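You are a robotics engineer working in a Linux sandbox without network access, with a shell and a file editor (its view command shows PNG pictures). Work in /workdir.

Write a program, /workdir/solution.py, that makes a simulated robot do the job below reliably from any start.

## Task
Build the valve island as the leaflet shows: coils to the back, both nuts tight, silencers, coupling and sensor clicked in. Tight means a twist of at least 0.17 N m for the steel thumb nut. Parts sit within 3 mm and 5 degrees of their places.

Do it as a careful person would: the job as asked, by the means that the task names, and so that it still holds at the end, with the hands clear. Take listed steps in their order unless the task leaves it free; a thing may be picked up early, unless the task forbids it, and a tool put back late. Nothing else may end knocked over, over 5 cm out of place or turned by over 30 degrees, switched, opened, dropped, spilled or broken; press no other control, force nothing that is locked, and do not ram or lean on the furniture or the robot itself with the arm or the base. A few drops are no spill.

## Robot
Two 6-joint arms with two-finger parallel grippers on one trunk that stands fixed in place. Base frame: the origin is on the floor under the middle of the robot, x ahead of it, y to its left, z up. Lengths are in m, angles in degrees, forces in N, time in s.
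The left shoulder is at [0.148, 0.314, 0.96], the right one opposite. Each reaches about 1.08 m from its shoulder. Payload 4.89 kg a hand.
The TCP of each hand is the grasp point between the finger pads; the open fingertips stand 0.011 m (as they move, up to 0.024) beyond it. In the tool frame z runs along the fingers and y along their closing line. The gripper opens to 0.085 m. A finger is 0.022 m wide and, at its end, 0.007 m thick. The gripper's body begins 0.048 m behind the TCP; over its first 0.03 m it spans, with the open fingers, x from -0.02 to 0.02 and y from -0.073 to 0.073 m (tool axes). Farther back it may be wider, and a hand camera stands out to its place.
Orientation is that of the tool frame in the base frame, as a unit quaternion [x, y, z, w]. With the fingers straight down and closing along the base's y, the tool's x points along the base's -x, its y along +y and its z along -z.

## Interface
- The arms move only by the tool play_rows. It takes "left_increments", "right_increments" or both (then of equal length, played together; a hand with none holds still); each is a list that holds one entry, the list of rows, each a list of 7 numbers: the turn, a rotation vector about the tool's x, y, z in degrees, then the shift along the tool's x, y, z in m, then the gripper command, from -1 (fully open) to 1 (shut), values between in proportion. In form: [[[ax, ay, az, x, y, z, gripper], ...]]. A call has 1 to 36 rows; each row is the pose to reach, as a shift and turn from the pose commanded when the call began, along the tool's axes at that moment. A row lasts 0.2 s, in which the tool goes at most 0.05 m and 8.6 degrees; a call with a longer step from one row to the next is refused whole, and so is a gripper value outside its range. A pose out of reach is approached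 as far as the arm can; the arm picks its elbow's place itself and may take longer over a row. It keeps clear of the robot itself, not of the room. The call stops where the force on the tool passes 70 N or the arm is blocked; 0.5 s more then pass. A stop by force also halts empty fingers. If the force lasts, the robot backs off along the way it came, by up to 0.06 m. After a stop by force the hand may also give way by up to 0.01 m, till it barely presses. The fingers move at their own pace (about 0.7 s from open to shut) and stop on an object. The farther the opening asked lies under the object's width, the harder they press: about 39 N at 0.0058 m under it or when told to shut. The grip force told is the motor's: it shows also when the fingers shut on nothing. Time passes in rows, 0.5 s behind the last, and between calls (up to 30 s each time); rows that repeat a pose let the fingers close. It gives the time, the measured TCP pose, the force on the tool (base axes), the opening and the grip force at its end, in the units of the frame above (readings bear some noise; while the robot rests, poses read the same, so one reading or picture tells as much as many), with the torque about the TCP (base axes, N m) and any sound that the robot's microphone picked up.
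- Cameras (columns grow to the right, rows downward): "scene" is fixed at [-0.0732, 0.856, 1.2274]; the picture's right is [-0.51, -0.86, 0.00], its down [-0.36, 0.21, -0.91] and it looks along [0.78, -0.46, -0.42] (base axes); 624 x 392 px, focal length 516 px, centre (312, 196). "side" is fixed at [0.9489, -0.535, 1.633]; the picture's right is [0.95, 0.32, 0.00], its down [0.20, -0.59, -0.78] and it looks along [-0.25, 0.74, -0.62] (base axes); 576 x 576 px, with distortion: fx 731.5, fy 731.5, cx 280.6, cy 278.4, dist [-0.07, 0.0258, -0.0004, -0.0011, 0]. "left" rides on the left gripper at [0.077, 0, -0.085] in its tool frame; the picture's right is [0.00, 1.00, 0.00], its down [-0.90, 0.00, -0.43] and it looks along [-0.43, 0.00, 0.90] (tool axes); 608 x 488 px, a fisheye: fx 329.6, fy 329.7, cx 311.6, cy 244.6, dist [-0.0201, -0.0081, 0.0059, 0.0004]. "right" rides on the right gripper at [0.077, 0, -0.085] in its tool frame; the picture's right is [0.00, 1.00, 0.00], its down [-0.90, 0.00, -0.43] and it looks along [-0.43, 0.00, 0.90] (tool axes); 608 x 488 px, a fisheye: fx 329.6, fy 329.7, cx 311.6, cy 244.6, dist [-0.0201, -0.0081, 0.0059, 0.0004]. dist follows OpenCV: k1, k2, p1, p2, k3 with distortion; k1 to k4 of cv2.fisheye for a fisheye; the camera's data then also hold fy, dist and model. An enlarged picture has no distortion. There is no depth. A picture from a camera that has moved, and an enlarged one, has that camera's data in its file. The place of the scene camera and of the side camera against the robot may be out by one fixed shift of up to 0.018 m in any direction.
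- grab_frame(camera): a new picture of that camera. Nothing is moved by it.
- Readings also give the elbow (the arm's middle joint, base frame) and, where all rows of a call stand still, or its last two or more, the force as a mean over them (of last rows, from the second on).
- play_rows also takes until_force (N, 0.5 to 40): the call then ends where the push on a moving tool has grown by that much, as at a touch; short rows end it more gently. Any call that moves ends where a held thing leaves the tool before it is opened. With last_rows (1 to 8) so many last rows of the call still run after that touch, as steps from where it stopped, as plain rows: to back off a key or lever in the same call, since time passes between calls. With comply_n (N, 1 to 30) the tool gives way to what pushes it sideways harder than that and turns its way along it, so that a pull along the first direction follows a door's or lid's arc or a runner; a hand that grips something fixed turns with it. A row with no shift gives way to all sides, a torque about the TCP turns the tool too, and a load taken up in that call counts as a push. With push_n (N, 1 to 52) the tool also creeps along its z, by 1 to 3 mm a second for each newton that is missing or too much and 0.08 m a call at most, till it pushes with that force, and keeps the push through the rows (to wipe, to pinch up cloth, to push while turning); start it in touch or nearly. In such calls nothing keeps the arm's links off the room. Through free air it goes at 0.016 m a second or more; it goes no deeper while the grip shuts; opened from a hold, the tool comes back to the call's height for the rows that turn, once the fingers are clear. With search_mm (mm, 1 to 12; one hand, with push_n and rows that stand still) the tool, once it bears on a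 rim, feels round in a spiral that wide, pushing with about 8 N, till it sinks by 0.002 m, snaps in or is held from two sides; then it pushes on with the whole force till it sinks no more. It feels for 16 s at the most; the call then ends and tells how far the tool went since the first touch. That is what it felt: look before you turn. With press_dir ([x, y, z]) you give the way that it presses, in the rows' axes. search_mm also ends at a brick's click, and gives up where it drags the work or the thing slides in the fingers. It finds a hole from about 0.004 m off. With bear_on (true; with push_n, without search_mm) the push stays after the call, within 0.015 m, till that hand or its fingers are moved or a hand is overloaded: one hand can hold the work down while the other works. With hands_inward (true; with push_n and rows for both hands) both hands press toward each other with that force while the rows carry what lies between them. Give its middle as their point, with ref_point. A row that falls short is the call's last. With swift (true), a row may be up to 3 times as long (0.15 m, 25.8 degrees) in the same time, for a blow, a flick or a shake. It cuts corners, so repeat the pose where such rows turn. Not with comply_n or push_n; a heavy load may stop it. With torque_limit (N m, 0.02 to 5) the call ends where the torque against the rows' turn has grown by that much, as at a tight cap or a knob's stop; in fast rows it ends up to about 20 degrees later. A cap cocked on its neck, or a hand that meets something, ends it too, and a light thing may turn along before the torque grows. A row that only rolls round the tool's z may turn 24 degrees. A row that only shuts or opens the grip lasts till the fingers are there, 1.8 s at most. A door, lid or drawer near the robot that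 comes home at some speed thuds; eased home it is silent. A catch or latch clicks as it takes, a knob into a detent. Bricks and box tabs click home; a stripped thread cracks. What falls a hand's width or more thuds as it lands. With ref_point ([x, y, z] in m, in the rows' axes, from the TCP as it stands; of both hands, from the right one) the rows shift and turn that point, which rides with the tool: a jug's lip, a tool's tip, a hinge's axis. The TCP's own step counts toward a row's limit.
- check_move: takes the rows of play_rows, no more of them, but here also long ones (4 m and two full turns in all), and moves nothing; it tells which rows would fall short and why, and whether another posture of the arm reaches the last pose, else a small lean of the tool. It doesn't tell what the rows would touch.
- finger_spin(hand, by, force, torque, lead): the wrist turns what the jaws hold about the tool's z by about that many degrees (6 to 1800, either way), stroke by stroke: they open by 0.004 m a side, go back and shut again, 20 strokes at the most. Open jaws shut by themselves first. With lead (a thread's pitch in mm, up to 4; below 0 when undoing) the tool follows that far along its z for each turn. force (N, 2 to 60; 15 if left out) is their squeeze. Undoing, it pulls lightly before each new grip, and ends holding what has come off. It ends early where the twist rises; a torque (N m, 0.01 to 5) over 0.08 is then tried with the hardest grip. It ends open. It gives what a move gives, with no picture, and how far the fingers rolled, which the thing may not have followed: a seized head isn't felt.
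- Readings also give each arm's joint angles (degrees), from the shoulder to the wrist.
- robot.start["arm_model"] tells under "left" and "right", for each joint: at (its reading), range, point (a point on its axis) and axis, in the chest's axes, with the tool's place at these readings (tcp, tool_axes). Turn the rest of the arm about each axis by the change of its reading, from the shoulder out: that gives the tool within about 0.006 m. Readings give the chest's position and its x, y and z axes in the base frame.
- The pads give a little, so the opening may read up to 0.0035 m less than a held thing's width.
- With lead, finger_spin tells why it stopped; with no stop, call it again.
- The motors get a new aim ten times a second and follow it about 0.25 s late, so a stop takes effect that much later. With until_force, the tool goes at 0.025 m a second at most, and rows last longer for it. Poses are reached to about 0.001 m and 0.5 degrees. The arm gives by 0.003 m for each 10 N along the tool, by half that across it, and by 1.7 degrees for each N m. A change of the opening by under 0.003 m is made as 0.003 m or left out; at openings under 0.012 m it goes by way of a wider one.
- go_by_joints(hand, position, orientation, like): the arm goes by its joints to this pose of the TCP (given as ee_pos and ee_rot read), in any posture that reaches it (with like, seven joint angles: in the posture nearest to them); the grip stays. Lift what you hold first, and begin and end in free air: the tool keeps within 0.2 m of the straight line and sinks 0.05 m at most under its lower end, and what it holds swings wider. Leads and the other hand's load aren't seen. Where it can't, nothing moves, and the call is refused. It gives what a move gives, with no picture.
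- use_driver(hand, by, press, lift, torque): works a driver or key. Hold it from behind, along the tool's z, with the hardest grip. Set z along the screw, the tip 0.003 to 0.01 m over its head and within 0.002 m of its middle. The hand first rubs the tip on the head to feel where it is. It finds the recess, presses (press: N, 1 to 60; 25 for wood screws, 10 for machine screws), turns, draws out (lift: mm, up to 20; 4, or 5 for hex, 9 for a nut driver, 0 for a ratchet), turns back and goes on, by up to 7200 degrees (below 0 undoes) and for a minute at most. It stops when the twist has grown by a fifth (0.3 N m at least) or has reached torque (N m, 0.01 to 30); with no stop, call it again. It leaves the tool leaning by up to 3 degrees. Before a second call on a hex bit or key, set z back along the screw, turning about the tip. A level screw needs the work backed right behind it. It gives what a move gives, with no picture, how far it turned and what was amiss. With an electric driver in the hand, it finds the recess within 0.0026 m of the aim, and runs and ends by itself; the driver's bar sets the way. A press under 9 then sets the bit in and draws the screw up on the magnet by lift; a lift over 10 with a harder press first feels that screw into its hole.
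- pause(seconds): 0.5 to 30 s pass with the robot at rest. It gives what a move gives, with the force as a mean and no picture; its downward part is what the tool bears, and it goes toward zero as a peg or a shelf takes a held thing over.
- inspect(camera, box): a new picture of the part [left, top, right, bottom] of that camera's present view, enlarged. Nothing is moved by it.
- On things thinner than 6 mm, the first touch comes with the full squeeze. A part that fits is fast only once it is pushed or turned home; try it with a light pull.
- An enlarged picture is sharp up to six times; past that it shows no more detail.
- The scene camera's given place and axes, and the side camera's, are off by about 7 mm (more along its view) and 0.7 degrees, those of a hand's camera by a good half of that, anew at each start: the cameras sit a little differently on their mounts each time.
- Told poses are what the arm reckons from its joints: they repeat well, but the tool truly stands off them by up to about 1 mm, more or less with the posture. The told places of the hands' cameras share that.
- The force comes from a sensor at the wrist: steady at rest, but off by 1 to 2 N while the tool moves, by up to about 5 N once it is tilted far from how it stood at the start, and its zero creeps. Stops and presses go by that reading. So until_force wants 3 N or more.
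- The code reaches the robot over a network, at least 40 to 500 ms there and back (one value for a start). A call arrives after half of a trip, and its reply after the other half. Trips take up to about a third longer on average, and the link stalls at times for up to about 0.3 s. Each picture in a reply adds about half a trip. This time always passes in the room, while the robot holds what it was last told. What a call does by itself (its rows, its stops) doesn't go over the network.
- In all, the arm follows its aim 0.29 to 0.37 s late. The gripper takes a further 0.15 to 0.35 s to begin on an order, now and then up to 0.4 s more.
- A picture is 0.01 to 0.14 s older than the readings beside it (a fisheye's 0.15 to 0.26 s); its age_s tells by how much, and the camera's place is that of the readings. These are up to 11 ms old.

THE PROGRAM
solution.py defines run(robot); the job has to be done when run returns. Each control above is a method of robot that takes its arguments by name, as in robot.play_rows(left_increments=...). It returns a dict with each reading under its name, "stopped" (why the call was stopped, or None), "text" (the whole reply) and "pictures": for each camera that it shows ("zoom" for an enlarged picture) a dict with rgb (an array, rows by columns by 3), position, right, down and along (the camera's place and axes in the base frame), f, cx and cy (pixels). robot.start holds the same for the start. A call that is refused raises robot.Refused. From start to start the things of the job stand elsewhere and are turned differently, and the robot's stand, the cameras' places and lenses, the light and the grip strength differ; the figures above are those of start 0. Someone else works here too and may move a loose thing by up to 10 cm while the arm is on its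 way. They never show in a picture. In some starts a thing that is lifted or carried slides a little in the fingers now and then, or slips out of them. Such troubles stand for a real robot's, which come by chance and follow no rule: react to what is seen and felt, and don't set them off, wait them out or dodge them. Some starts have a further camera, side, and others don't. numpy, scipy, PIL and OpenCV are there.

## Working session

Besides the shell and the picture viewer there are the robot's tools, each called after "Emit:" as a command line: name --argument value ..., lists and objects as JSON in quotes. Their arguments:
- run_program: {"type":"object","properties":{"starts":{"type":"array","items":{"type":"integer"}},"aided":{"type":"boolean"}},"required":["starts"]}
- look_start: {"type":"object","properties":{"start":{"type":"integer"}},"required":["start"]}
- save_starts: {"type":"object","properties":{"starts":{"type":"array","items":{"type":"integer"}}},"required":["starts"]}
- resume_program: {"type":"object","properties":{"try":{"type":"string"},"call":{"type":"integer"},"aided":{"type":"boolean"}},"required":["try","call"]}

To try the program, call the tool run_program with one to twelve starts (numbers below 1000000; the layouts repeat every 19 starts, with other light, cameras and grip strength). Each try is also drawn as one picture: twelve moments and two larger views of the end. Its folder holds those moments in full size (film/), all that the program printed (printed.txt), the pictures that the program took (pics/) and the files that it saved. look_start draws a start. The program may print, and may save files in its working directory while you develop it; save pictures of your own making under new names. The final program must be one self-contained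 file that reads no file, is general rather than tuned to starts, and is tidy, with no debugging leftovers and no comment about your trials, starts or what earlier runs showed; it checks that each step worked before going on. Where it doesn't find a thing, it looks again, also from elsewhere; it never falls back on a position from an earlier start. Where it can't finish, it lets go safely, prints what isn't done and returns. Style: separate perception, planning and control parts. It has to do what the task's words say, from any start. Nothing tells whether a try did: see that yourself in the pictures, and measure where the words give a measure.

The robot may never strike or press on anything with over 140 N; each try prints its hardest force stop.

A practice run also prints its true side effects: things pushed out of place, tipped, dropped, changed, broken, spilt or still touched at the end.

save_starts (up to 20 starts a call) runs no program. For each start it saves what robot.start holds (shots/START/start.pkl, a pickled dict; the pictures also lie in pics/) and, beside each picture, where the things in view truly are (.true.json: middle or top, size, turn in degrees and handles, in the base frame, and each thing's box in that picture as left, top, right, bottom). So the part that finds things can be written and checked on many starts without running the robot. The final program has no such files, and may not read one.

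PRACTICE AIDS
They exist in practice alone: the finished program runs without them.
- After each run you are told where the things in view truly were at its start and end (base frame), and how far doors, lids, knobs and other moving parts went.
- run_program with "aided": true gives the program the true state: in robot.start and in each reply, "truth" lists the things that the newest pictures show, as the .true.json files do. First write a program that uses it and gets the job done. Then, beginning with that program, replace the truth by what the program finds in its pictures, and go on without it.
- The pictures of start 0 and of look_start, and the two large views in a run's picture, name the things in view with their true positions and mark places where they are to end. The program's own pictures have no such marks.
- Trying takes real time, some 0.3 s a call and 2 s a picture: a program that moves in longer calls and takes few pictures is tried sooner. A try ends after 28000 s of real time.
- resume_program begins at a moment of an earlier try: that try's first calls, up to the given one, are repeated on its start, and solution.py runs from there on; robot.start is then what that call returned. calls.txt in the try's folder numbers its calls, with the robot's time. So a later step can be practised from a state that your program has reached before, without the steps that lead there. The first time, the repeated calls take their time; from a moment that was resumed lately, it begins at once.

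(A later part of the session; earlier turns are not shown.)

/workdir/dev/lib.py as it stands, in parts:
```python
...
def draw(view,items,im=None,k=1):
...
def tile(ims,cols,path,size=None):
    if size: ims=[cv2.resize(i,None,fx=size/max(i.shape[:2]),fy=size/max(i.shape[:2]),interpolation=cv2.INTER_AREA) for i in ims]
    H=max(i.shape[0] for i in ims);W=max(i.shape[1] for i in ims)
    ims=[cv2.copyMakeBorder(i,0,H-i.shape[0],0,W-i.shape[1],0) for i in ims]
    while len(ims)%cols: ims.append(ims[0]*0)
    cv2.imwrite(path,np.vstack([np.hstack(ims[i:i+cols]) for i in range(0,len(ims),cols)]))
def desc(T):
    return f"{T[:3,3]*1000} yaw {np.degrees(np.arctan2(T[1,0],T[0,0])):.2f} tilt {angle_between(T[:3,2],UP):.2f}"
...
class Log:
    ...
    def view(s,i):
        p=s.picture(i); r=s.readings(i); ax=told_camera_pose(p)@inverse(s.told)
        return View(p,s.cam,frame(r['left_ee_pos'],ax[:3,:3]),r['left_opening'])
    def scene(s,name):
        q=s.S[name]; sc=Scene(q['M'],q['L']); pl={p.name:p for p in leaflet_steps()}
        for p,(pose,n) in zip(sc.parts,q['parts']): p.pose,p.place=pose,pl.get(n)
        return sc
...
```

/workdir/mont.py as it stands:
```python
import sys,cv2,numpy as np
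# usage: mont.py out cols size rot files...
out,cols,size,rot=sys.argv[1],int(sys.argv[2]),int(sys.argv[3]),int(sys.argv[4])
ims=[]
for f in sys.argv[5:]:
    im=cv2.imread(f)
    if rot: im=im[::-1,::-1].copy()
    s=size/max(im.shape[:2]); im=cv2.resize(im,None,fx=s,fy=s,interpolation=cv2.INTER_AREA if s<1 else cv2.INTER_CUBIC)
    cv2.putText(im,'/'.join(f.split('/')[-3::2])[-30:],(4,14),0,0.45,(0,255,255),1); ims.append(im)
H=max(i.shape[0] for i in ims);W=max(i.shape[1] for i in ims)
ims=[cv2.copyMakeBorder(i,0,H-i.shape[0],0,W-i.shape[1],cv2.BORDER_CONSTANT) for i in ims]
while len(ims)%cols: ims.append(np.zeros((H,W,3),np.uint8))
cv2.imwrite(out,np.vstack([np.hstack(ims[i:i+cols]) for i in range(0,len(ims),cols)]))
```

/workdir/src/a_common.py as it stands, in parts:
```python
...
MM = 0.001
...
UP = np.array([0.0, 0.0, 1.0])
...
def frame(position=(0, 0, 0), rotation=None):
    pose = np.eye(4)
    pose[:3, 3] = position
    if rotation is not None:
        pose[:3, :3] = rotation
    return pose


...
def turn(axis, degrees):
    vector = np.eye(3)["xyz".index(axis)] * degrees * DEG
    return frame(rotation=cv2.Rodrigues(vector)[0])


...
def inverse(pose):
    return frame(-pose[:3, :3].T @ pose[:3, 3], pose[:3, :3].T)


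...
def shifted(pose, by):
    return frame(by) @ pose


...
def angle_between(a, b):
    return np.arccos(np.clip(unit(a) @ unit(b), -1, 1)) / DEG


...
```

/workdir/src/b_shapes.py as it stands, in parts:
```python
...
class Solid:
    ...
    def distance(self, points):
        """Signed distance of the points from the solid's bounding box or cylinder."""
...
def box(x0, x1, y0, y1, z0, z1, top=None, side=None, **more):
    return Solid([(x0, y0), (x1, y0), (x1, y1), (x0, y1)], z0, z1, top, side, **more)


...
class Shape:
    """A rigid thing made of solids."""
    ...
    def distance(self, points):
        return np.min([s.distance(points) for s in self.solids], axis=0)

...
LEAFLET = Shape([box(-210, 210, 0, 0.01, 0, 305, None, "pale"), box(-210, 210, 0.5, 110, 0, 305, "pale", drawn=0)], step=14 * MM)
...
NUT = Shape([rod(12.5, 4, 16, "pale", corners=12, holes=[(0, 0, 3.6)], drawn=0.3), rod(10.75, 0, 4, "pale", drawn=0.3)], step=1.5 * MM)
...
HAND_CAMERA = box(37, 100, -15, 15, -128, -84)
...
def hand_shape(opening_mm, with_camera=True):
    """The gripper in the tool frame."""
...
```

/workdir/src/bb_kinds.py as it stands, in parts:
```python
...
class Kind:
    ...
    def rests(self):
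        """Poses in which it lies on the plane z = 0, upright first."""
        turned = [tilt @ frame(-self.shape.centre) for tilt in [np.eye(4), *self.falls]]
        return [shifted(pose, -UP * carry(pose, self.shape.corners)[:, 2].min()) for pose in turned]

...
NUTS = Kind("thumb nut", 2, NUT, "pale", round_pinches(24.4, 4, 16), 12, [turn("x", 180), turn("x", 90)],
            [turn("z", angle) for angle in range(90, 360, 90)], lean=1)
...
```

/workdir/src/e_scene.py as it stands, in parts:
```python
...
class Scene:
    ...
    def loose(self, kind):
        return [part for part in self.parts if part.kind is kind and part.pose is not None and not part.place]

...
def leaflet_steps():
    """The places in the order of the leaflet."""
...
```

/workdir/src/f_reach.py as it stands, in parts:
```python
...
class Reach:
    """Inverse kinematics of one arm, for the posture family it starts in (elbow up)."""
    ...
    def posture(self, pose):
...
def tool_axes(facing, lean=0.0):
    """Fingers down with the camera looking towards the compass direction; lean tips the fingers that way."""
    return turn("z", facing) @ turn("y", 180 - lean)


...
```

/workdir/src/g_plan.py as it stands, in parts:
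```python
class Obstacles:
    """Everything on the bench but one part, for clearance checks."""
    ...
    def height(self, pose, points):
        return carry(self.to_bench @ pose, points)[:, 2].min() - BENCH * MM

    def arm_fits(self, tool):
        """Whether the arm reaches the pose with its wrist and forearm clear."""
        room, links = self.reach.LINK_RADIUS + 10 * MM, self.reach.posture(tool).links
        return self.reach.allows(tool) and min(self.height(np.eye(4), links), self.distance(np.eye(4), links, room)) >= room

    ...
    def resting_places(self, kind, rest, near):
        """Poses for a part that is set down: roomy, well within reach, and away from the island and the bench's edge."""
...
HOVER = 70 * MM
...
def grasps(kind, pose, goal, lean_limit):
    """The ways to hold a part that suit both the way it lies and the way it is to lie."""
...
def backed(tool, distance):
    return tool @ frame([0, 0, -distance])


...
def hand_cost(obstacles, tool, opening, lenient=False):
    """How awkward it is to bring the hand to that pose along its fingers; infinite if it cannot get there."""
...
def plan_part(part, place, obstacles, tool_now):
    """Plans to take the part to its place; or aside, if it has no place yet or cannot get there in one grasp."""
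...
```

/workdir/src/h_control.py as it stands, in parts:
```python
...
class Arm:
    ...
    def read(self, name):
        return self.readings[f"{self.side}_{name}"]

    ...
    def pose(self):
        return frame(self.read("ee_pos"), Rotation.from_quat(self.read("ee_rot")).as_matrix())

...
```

View /workdir/runs/012_start1016/film.png

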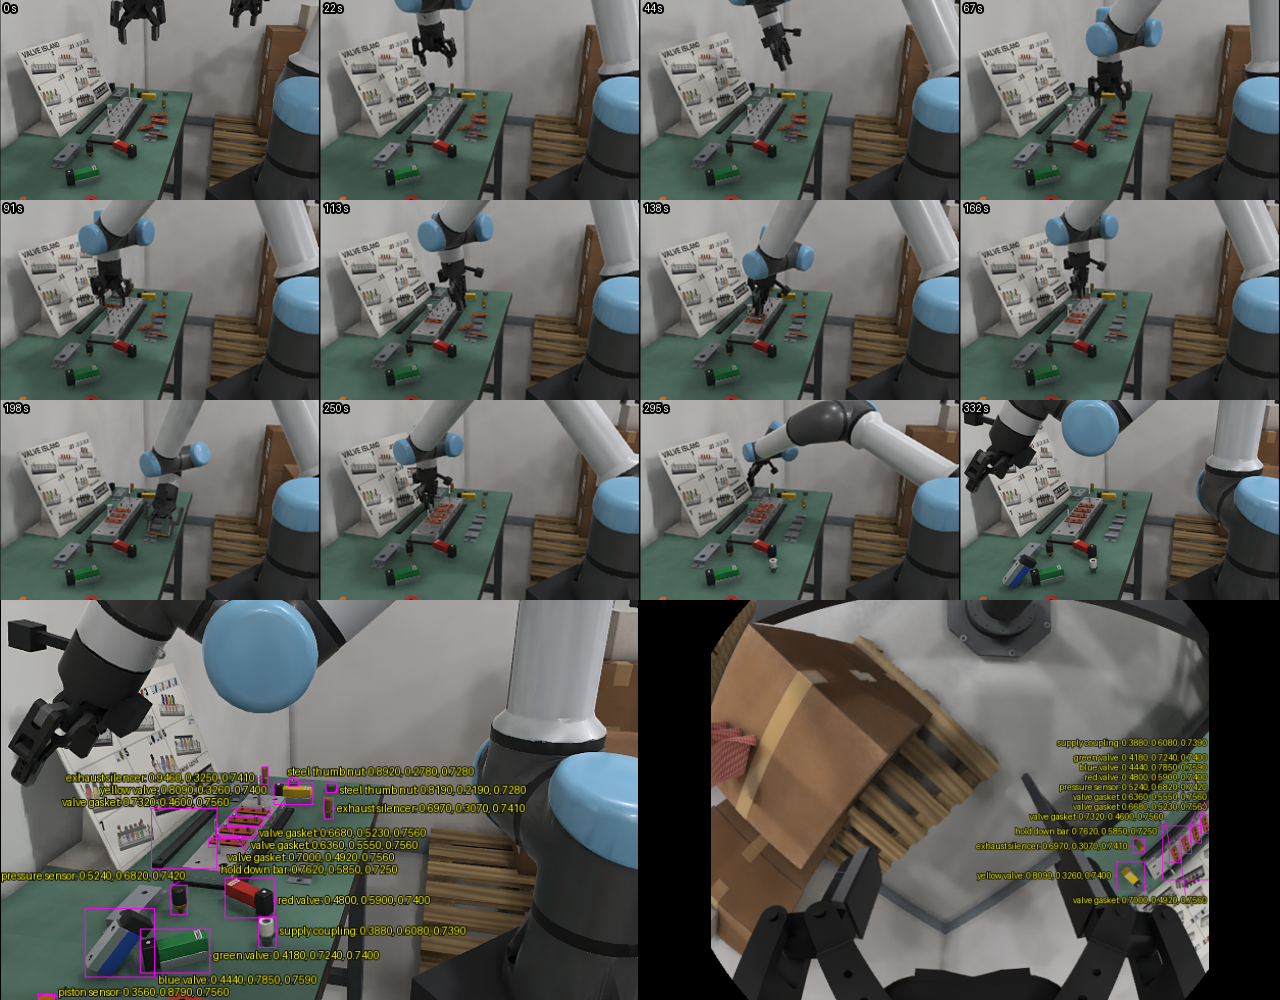

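```bash
cd /workdir; ls runs/012_start1016/k*.jpg | tail -4; python3 mont.py /tmp/m.png 3 420 0 $(ls runs/012_start1016/k*.jpg | tail -3)
```

```text
runs/012_start1016/k027_hand.jpg
runs/012_start1016/k028_close.jpg
runs/012_start1016/k029_close.jpg
runs/012_start1016/k030_hand.jpg
```

View /tmp/m.png

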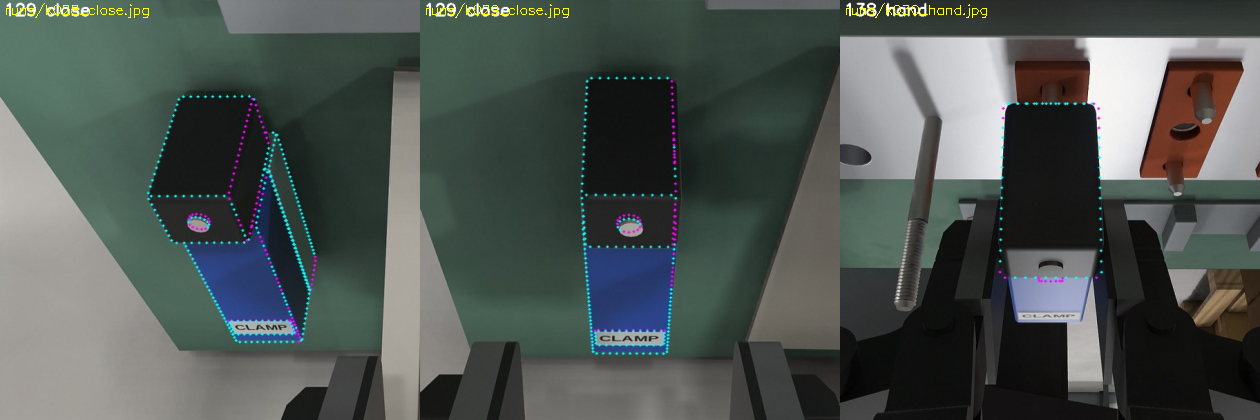

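```bash
cd /workdir; cat > dev/t12.py <<'EOF'
exec(open('/workdir/dev/lib.py').read())
def dbg(*a): pass
L=Log('runs/012_start1009'); sc=L.scene('blue valve'); st=list(L.S.values())[0]['start']
reach=Reach(st['arm_model']['left'],frame(st['chest position']))
part=sc.parts[0]; k=part.kind
now=shifted(tool_axes(45),L.M[:3,3]+[0,0,.15])
part.pose=frame([.75,.263,.72])@turn('z',162)@k.rests[1]
ob=Obstacles(sc,reach,part)
goals=ob.resting_places(k,k.rests[0],part.pose[:3,3]); print(len(goals))
gs=sorted(grasps(k,part.pose,goals[0],56),key=lambda g:g.cost); print(len(gs))
for g in gs[:14]:
    t=part.pose@g.tool; u=goals[0]@g.tool
    print('%.1f'%g.cost,g.tool[:3,3]*1000,'lean %.0f %.0f'%(angle_between(t[:3,2],-UP),angle_between(u[:3,2],-UP)),hand_cost(ob,t,.085),min(hand_cost(ob,G@g.tool,.085) for G in goals),
      'h',[round(ob.height(x,hand_shape(85).corners)*1000,1) for x in (t,u)],'cam',[round(ob.height(x,HAND_CAMERA.corners)*1000,1) for x in (t,u)],ob.arm_fits(t),ob.arm_fits(u))
EOF
python3 dev/t12.py
```

```text
8
108
13.0 [-6.84  9.3  27.65] lean 50 40 1.7410339413263793 0.04469413373361361 h [np.float64(2.8), np.float64(12.4)] cam [np.float64(100.4), np.float64(27.7)] True True
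13.0 [-6.84  9.3  27.65] lean 50 40 inf 0.0851174478434617 h [np.float64(-4.6), np.float64(12.4)] cam [np.float64(-4.6), np.float64(115.8)] True True
13.2 [-7.48  9.3  28.41] lean 50 40 1.9754194003077894 0.04478017081011284 h [np.float64(3.4), np.float64(13.2)] cam [np.float64(101.0), np.float64(28.5)] True True
13.2 [-7.48  9.3  28.41] lean 50 40 inf 0.08497679608161723 h [np.float64(-3.9), np.float64(13.2)] cam [np.float64(-3.9), np.float64(116.5)] True True
13.6 [-7.37  9.3  26.87] lean 45 45 0.4805087459907534 0.042880368760008156 h [np.float64(3.2), np.float64(11.6)] cam [np.float64(104.1), np.float64(15.6)] True True
13.6 [-7.37  9.3  26.87] lean 45 45 inf 0.07773406693054466 h [np.float64(3.2), np.float64(11.6)] cam [np.float64(7.2), np.float64(112.4)] True True
13.6 [-8.77  9.3  29.95] lean 50 40 2.205257425927086 0.04495281809249908 h [np.float64(4.7), np.float64(14.7)] cam [np.float64(102.3), np.float64(30.0)] True True
13.6 [-8.77  9.3  29.95] lean 50 40 inf 0.08469622122033833 h [np.float64(-2.7), np.float64(14.7)] cam [np.float64(-2.7), np.float64(118.1)] True True
13.7 [-9.9   9.3  25.08] lean 50 40 0.48632491203258205 0.04510599102714829 h [np.float64(5.8), np.float64(9.8)] cam [np.float64(103.4), np.float64(25.1)] True True
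13.7 [-9.9   9.3  25.08] lean 50 40 inf 0.08444913849463079 h [np.float64(-1.5), np.float64(9.8)] cam [np.float64(-1.5), np.float64(113.2)] True True
13.7 [-8.07  9.3  27.57] lean 45 45 0.48038025605894596 0.04297743592797848 h [np.float64(4.0), np.float64(12.3)] cam [np.float64(104.8), np.float64(16.3)] True True
13.7 [-8.07  9.3  27.57] lean 45 45 inf 0.07758134933791472 h [np.float64(4.0), np.float64(12.3)] cam [np.float64(8.0), np.float64(113.1)] True True
13.9 [-10.54   9.3   25.84] lean 50 40 0.4861890727336903 0.04519294159487494 h [np.float64(6.5), np.float64(10.6)] cam [np.float64(104.1), np.float64(25.9)] True True
13.9 [-10.54   9.3   25.84] lean 50 40 inf 0.084309642908757 h [np.float64(-0.9), np.float64(10.6)] cam [np.float64(-0.9), np.float64(114.0)] True True
```

```bash
cd /workdir; cat > dev/t13.py <<'EOF'
exec(open('/workdir/dev/lib.py').read())
def dbg(*a): pass
L=Log('runs/012_start1024'); sc=L.scene('right nut'); st=list(L.S.values())[0]['start']
reach=Reach(st['arm_model']['left'],frame(st['chest position']))
print(st['chest position'],reach.points[0],reach.upper,reach.fore,reach.tool_length,reach.wrist_length,reach.sideways,reach.roll_limit, st['arm_model']['left']['range'])
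part=sc.loose(NUTS)[0]; k=part.kind; print(desc(inverse(L.M)@part.pose), desc(inverse(L.M)@L.leaf))
ob=Obstacles(sc,reach,part)
goals=ob.resting_places(k,k.rests[0],part.pose[:3,3]); print(len(goals))
gs=sorted(grasps(k,part.pose,goals[0],56),key=lambda g:g.cost); print(len(gs))
from collections import defaultdict
D=defaultdict(list)
for g in gs:
    t=part.pose@g.tool; D[round(angle_between(t[:3,2],-UP))].append((reach.posture(t).bend,reach.posture(backed(t,HOVER)).bend,hand_cost(ob,t,.036),g.cost,reach.posture(t).roll,ob.arm_fits(t),ob.height(t,hand_shape(36).corners)*1e3,ob.distance(t,hand_shape(36).skin,.02)*1e3))
for a,v in sorted(D.items()): print(a,len(v),np.array(max(v)))
EOF
python3 dev/t13.py; grep -h -E "^plan" runs/012_start10{15,20,24}/dbg.txt | awk '$3>2.5' | cut -c1-80;  grep -h -E "^(final|spun)" runs/012_start10{15,20}/dbg.txt | cut -c1-110
```

```text
[-0.0, 0.0, 0.9599] [0.06 0.42 0.96] 0.42498835732682755 0.39199943840127643 0.2420678800000002 0.100061254368376 -0.1340010195242267 169.0 [[-170.0, 170.0], [-95.0, 112.0], [0.0, 0.0], [2.0, 164.0], [-66.0, 273.0], [-170.0, 170.0], [-175.0, 175.0]]
[242.68 267.39 -22.44] yaw 10.16 tilt 86.08 [ -8.78 153.26 -31.45] yaw 1.90 tilt 20.90
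32
54
36 4 [ 27.99  39.77    inf   9.1   42.36   1.     6.16 -16.22]
38 4 [ 43.67  56.55    inf   9.3   46.63   1.     0.15 -24.62]
39 4 [ 0.    0.     inf  9.31 39.65  0.    0.09  1.78]
41 6 [ 31.05  43.33    inf   8.81  41.29   1.     6.28 -15.26]
43 14 [ 44.36  57.79    inf   8.76  46.38   1.     0.04 -19.56]
45 8 [ 44.39  58.04    inf   8.74  46.19   0.    -0.   -17.63]
46 6 [32.3  45.43   inf  7.99 39.75  1.    4.95 -1.83]
48 8 [44.17 58.16   inf  8.4  45.79  0.   -0.07 -2.75]
plan cost 2.9 w22 lean 14 [  0.   -20.52  26.23] True
plan cost 10.1 w18 lean 10 [-23.09   0.    32.29] False
plan cost 9.5 w18 lean 10 [-14.51   0.    26.39] False
plan cost 9.4 w18 lean 0 [18.    0.   24.84] False
plan cost 4.1 w21 lean 30 [  0.   -16.43  45.47] True
spun left nut 1.2166666666666666 False gap 1.50 [-0.28 -0.07 -1.03] [0.0, -0.01, 0.0]
spun right nut 1.25 False gap 1.00 [ 0.1   0.08 -1.46] [-0.06, -0.09, -0.01]
spun left nut 1.0 False gap 0.50 [-0.38  0.13  0.19] [-0.01, 0.09, 0.0]
spun right nut 1.0 False gap -0.00 [-0.2   0.18  0.49] [0.03, -0.01, 0.0]
spun left nut 1.0 False gap -0.50 [-0.08  0.33 -0.71] [0.03, -0.03, 0.01]
spun right nut 0.4777777777777778 True gap -0.48 [-0.1   0.18 -0.11] [0.0, -0.08, 0.03]
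spun left nut 0.05277777777777778 True gap -0.55 [ 0.52 -0.17  0.39] [0.0, 0.0, 0.02]
spun right nut 0.07222222222222222 True gap -0.55 [-0.    0.18  0.29] [0.06, -0.08, 0.02]
final blue valve 0.75 s0.75 seen 2.05 [-0.27 -0.19 -0.99]
final red valve 0.75 s0.75 seen 2.01 [-0.27 -0.63  0.02]
final yellow valve 0.68 s0.68 seen 1.39 [ 0.03 -0.36 -0.81]
final green valve 0.69 s0.69 seen 2.27 [ 0.53 -0.56  0.55]
final gasket 4 0.09 s0.92 seen 0.88 [ 0.21 -0.1   0.72]
final gasket 3 0.03 s0.69 seen 0.39 [ 0.07  0.01 -1.2 ]
final gasket 1 0.05 s0.75 seen 0.53 [ 0.24 -0.04 -0.01]
final gasket 2 0.04 s0.97 seen 0.35 [ 0.14 -0.02  0.01]
final hold-down bar 0.99 s0.99 seen 1.43 [ 0.01  0.21 -1.81]
final back silencer 0.77 s0.77 seen 1.42 [0.24 0.15 0.72]
final front silencer 0.86 s0.86 seen 1.61 [0.12 0.41 0.43]
final sensor 0.78 s0.78 seen 1.33 [-0.58  0.41 -0.74]
final coupling 0.58 s0.58 seen 1.71 [ 0.57  0.51 -0.22]
final right nut 0.75 s0.75 seen 2.26 [0.42 0.01 0.39]
final left nut 0.76 s0.76 seen 1.95 [-0.09  0.24 -0.87]
spun right nut 1.5472222222222223 False gap 1.50 [-0.01 -0.32 -2.06] [0.01, 0.0, 0.0]
spun left nut 1.7972222222222223 False gap 1.00 [-0.4  -0.08 -0.91] [0.1, 0.01, 0.0]
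spun right nut 1.0 False gap 0.50 [ 0.09 -0.22 -0.71] [0.05, -0.03, -0.01]
spun left nut 1.0 False gap -0.00 [ 0.2   0.22 -0.21] [0.05, -0.08, 0.0]
spun right nut 0.6833333333333333 True gap -0.18 [ 0.09 -0.12 -0.61] [0.07, -0.03, 0.0]
spun left nut 0.044444444444444446 True gap -0.04 [ 0.1  -0.18  0.49] [0.02, 0.06, 0.0]
spun right nut 0.0 True gap -0.18 [ 0.19 -0.42  0.49] [0.06, 0.0, -0.01]
final blue valve 0.77 s0.77 seen 2.51 [-0.24 -0.04 -0.02]
final red valve 0.70 s0.70 seen 2.90 [ 0.35 -0.54  0.02]
final yellow valve 0.64 s0.64 seen 2.90 [-0.    0.3  -0.03]
final green valve 0.77 s0.77 seen 2.32 [ 0.59  0.13 -0.11]
final gasket 4 0.06 s0.83 seen 0.54 [-0.03 -0.18 -0.85]
final gasket 3 0.07 s0.79 seen 0.75 [-0.26  0.34 -0.16]
final gasket 1 0.08 s0.81 seen 1.08 [ 0.   -0.29  1.64]
final gasket 2 0.08 s0.91 seen 0.73 [ 0.38  0.13 -0.15]
final hold-down bar 0.83 s0.83 seen 2.05 [ 0.37  0.45 -0.26]
final front silencer 0.81 s0.81 seen 1.25 [0.06 0.01 0.37]
final back silencer 0.81 s0.81 seen 1.58 [ 0.29 -0.19  0.35]
final sensor 0.89 s0.89 seen 1.50 [-0.09  1.01  0.03]
final coupling 0.73 s0.73 seen 1.58 [-0.27  0.11  0.07]
final right nut 0.83 s0.83 seen 1.75 [-0.01  0.03 -0.51]
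final left nut 0.81 s0.81 seen 1.79 [0.26 0.13 0.02]
```

```bash
cd /workdir; sed -i 's|^ob=Obstacles(sc,reach,part)|part.pose=frame([1.034,.511,.72]); ob=Obstacles(sc,reach,part)|' dev/t13.py; python3 dev/t13.py | tail -9; grep -E "^search" runs/012_*/dbg.txt | cut -c1-130
```

```text
32
1104
0 96 [  0.     0.      inf   1.62 166.79   0.    11.81 -10.21]
10 240 [  0.     5.99    inf   2.44 166.33   0.    12.75 -25.62]
20 192 [ 33.07  42.76    inf   3.07 166.28   0.     8.09 -39.53]
30 192 [ 47.29  58.83    inf   5.11 166.67   0.     7.58 -48.31]
40 144 [ 55.09  68.77    inf   7.41 167.6    0.     4.58  -0.  ]
45 144 [ 57.76  72.37    inf   9.19 168.27   0.     4.35 -54.55]
50 96 [ 59.03  74.61    inf  10.43 169.1    0.     2.8  -54.71]
runs/012_start1009/dbg.txt:search blue valve True 0.11 [194.8 -49.2   3.2] yaw 96.9 tilt 0.1
runs/012_start1009/dbg.txt:search blue valve False 0.87 [234.7 -28.7 -23.8] yaw 61.3 tilt 90.0
runs/012_start1015/dbg.txt:searched [1.6  1.1  4.66] [-0.6, -0.5, 0.4]
runs/012_start1020/dbg.txt:searched [0.45 1.63 0.58] [-0.2, -0.5, 1.9]
runs/012_start1020/dbg.txt:searched [0.91 1.35 4.49] [-0.3, -0.3, 0.8]
runs/012_start1024/dbg.txt:searched [0.89 1.6  1.83] [-0.2, -0.3, 0.9]
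runs/012_start1024/dbg.txt:searched [-1.05 -0.83  6.07] [1.6, 0.0, -1.4]
```

```bash
cd /workdir; cat >> dev/t13.py <<'EOF'
print('feasible',[(round(g.cost,1),round(angle_between((part.pose@g.tool)[:3,2],-UP)),round(c,1)) for g in gs for c in [hand_cost(ob,part.pose@g.tool,.036)] if c<np.inf][:10])
now=shifted(tool_axes(45),L.M[:3,3]+[0,0,.15]); t0=time.time()
p=plan_part(part,leaflet_steps()[-1],ob,now); print(p.cost,p.final,time.time()-t0)
EOF
python3 dev/t13.py | tail -2
```

```text
50 96 [ 59.03  74.61    inf  10.43 169.1    0.     2.8  -54.71]
feasible []Traceback (most recent call last):
  File "/workdir/dev/t13.py", line 17, in <module>
    p=plan_part(part,leaflet_steps()[-1],ob,now); print(p.cost,p.final,time.time()-t0)
  File "/workdir/src/g_plan.py", line 270, in plan_part
    raise Trouble(f"the hand cannot get at the {part.kind.name}")
Trouble: the hand cannot get at the thumb nut
```

```bash
cd /workdir; cat > dev/t14.py <<'EOF'
exec(open('/workdir/dev/lib.py').read())
def dbg(*a): pass
L=Log('runs/012_start1024'); sc=L.scene('right nut')
idx=[i for i in range(1,34) if L.L[i][0]=='grab_frame']
v=L.view(idx[4]); im=draw(v,[(LEAFLET,L.leaf),(NUT,frame([1.034,.511,.72]))],k=1.3)
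ims=[im]
for f in sorted(glob.glob(L.d+'/pics/000_side.png')): ims.append(cv2.resize(cv2.imread(f),None,fx=1.1,fy=1.1))
tile(ims,2,'/tmp/m.png')
EOF
python3 dev/t14.py; ls runs/012_start1024/pics | head -5; ls shots/17/pics
```

```text
000_left.json
000_left.png
000_right.json
000_right.png
000_scene.json
000_left.json
000_left.png
000_left.true.json
000_right.json
000_right.png
000_right.true.json
000_scene.json
000_scene.png
000_scene.true.json
000_side.json
000_side.png
000_side.true.json
```

View /tmp/m.png

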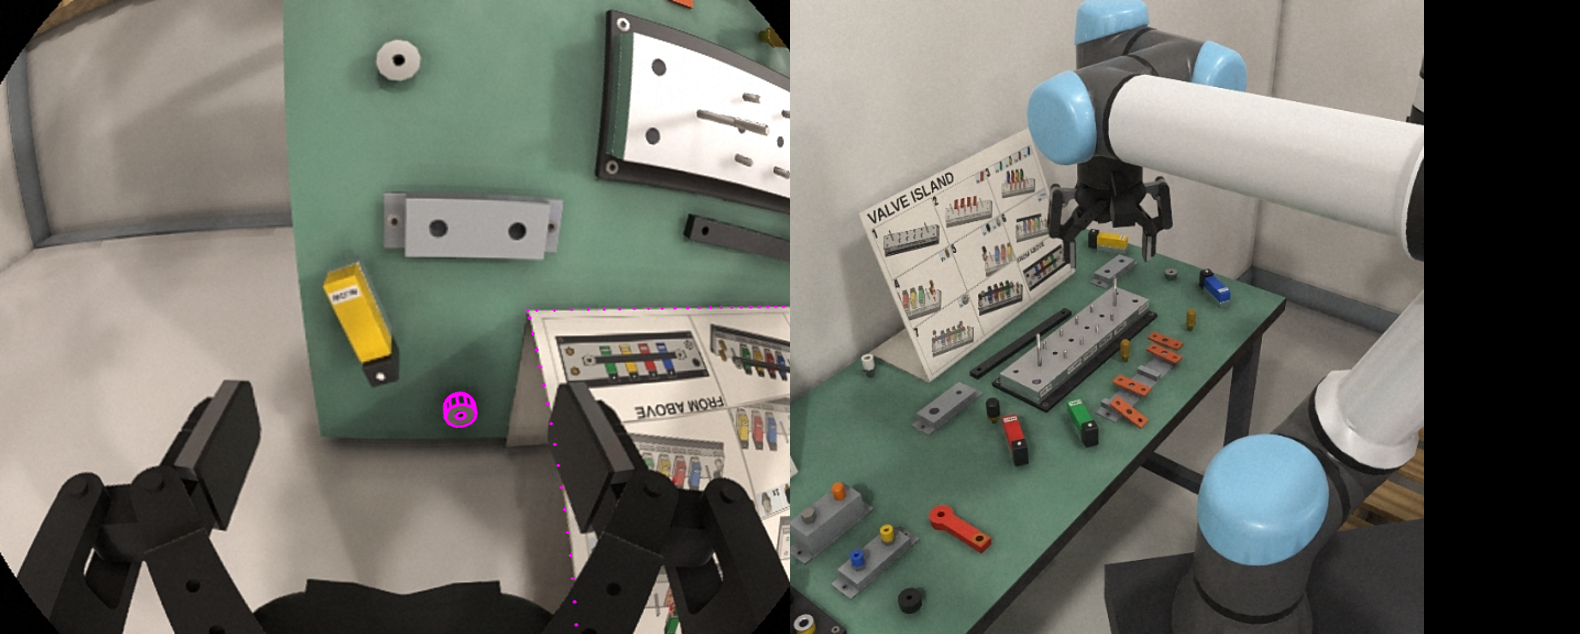

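```bash
cd /workdir; cat > dev/t14.py <<'EOF'
exec(open('/workdir/dev/lib.py').read())
def dbg(*a): pass
ims=[]
FOOT=Shape([box(-210,210,0,140,-2.5,0.5)],step=8*MM)
for d,k in (('runs/012_start1024',1),('runs/012_start1020',4),('runs/012_start1015',1)):
    L=Log(d)
    idx=[i for i in range(1,34) if L.L[i][0]=='grab_frame']
    v=L.view(idx[k]); im=draw(v,[(LEAFLET,L.leaf,(255,0,0)),(FOOT,L.leaf@turn('x',20.5))],k=1.5)
    ims.append(im[250:732,200:800])
    print(desc(inverse(L.M)@L.leaf))
tile(ims,3,'/tmp/m.png',size=520)
EOF
python3 dev/t14.py
```

```text
[ -8.78 153.26 -31.45] yaw 1.90 tilt 20.90
[  1.79 154.8  -33.47] yaw -0.06 tilt 20.59
[ -1.16 125.92 -32.43] yaw 1.48 tilt 20.76
```

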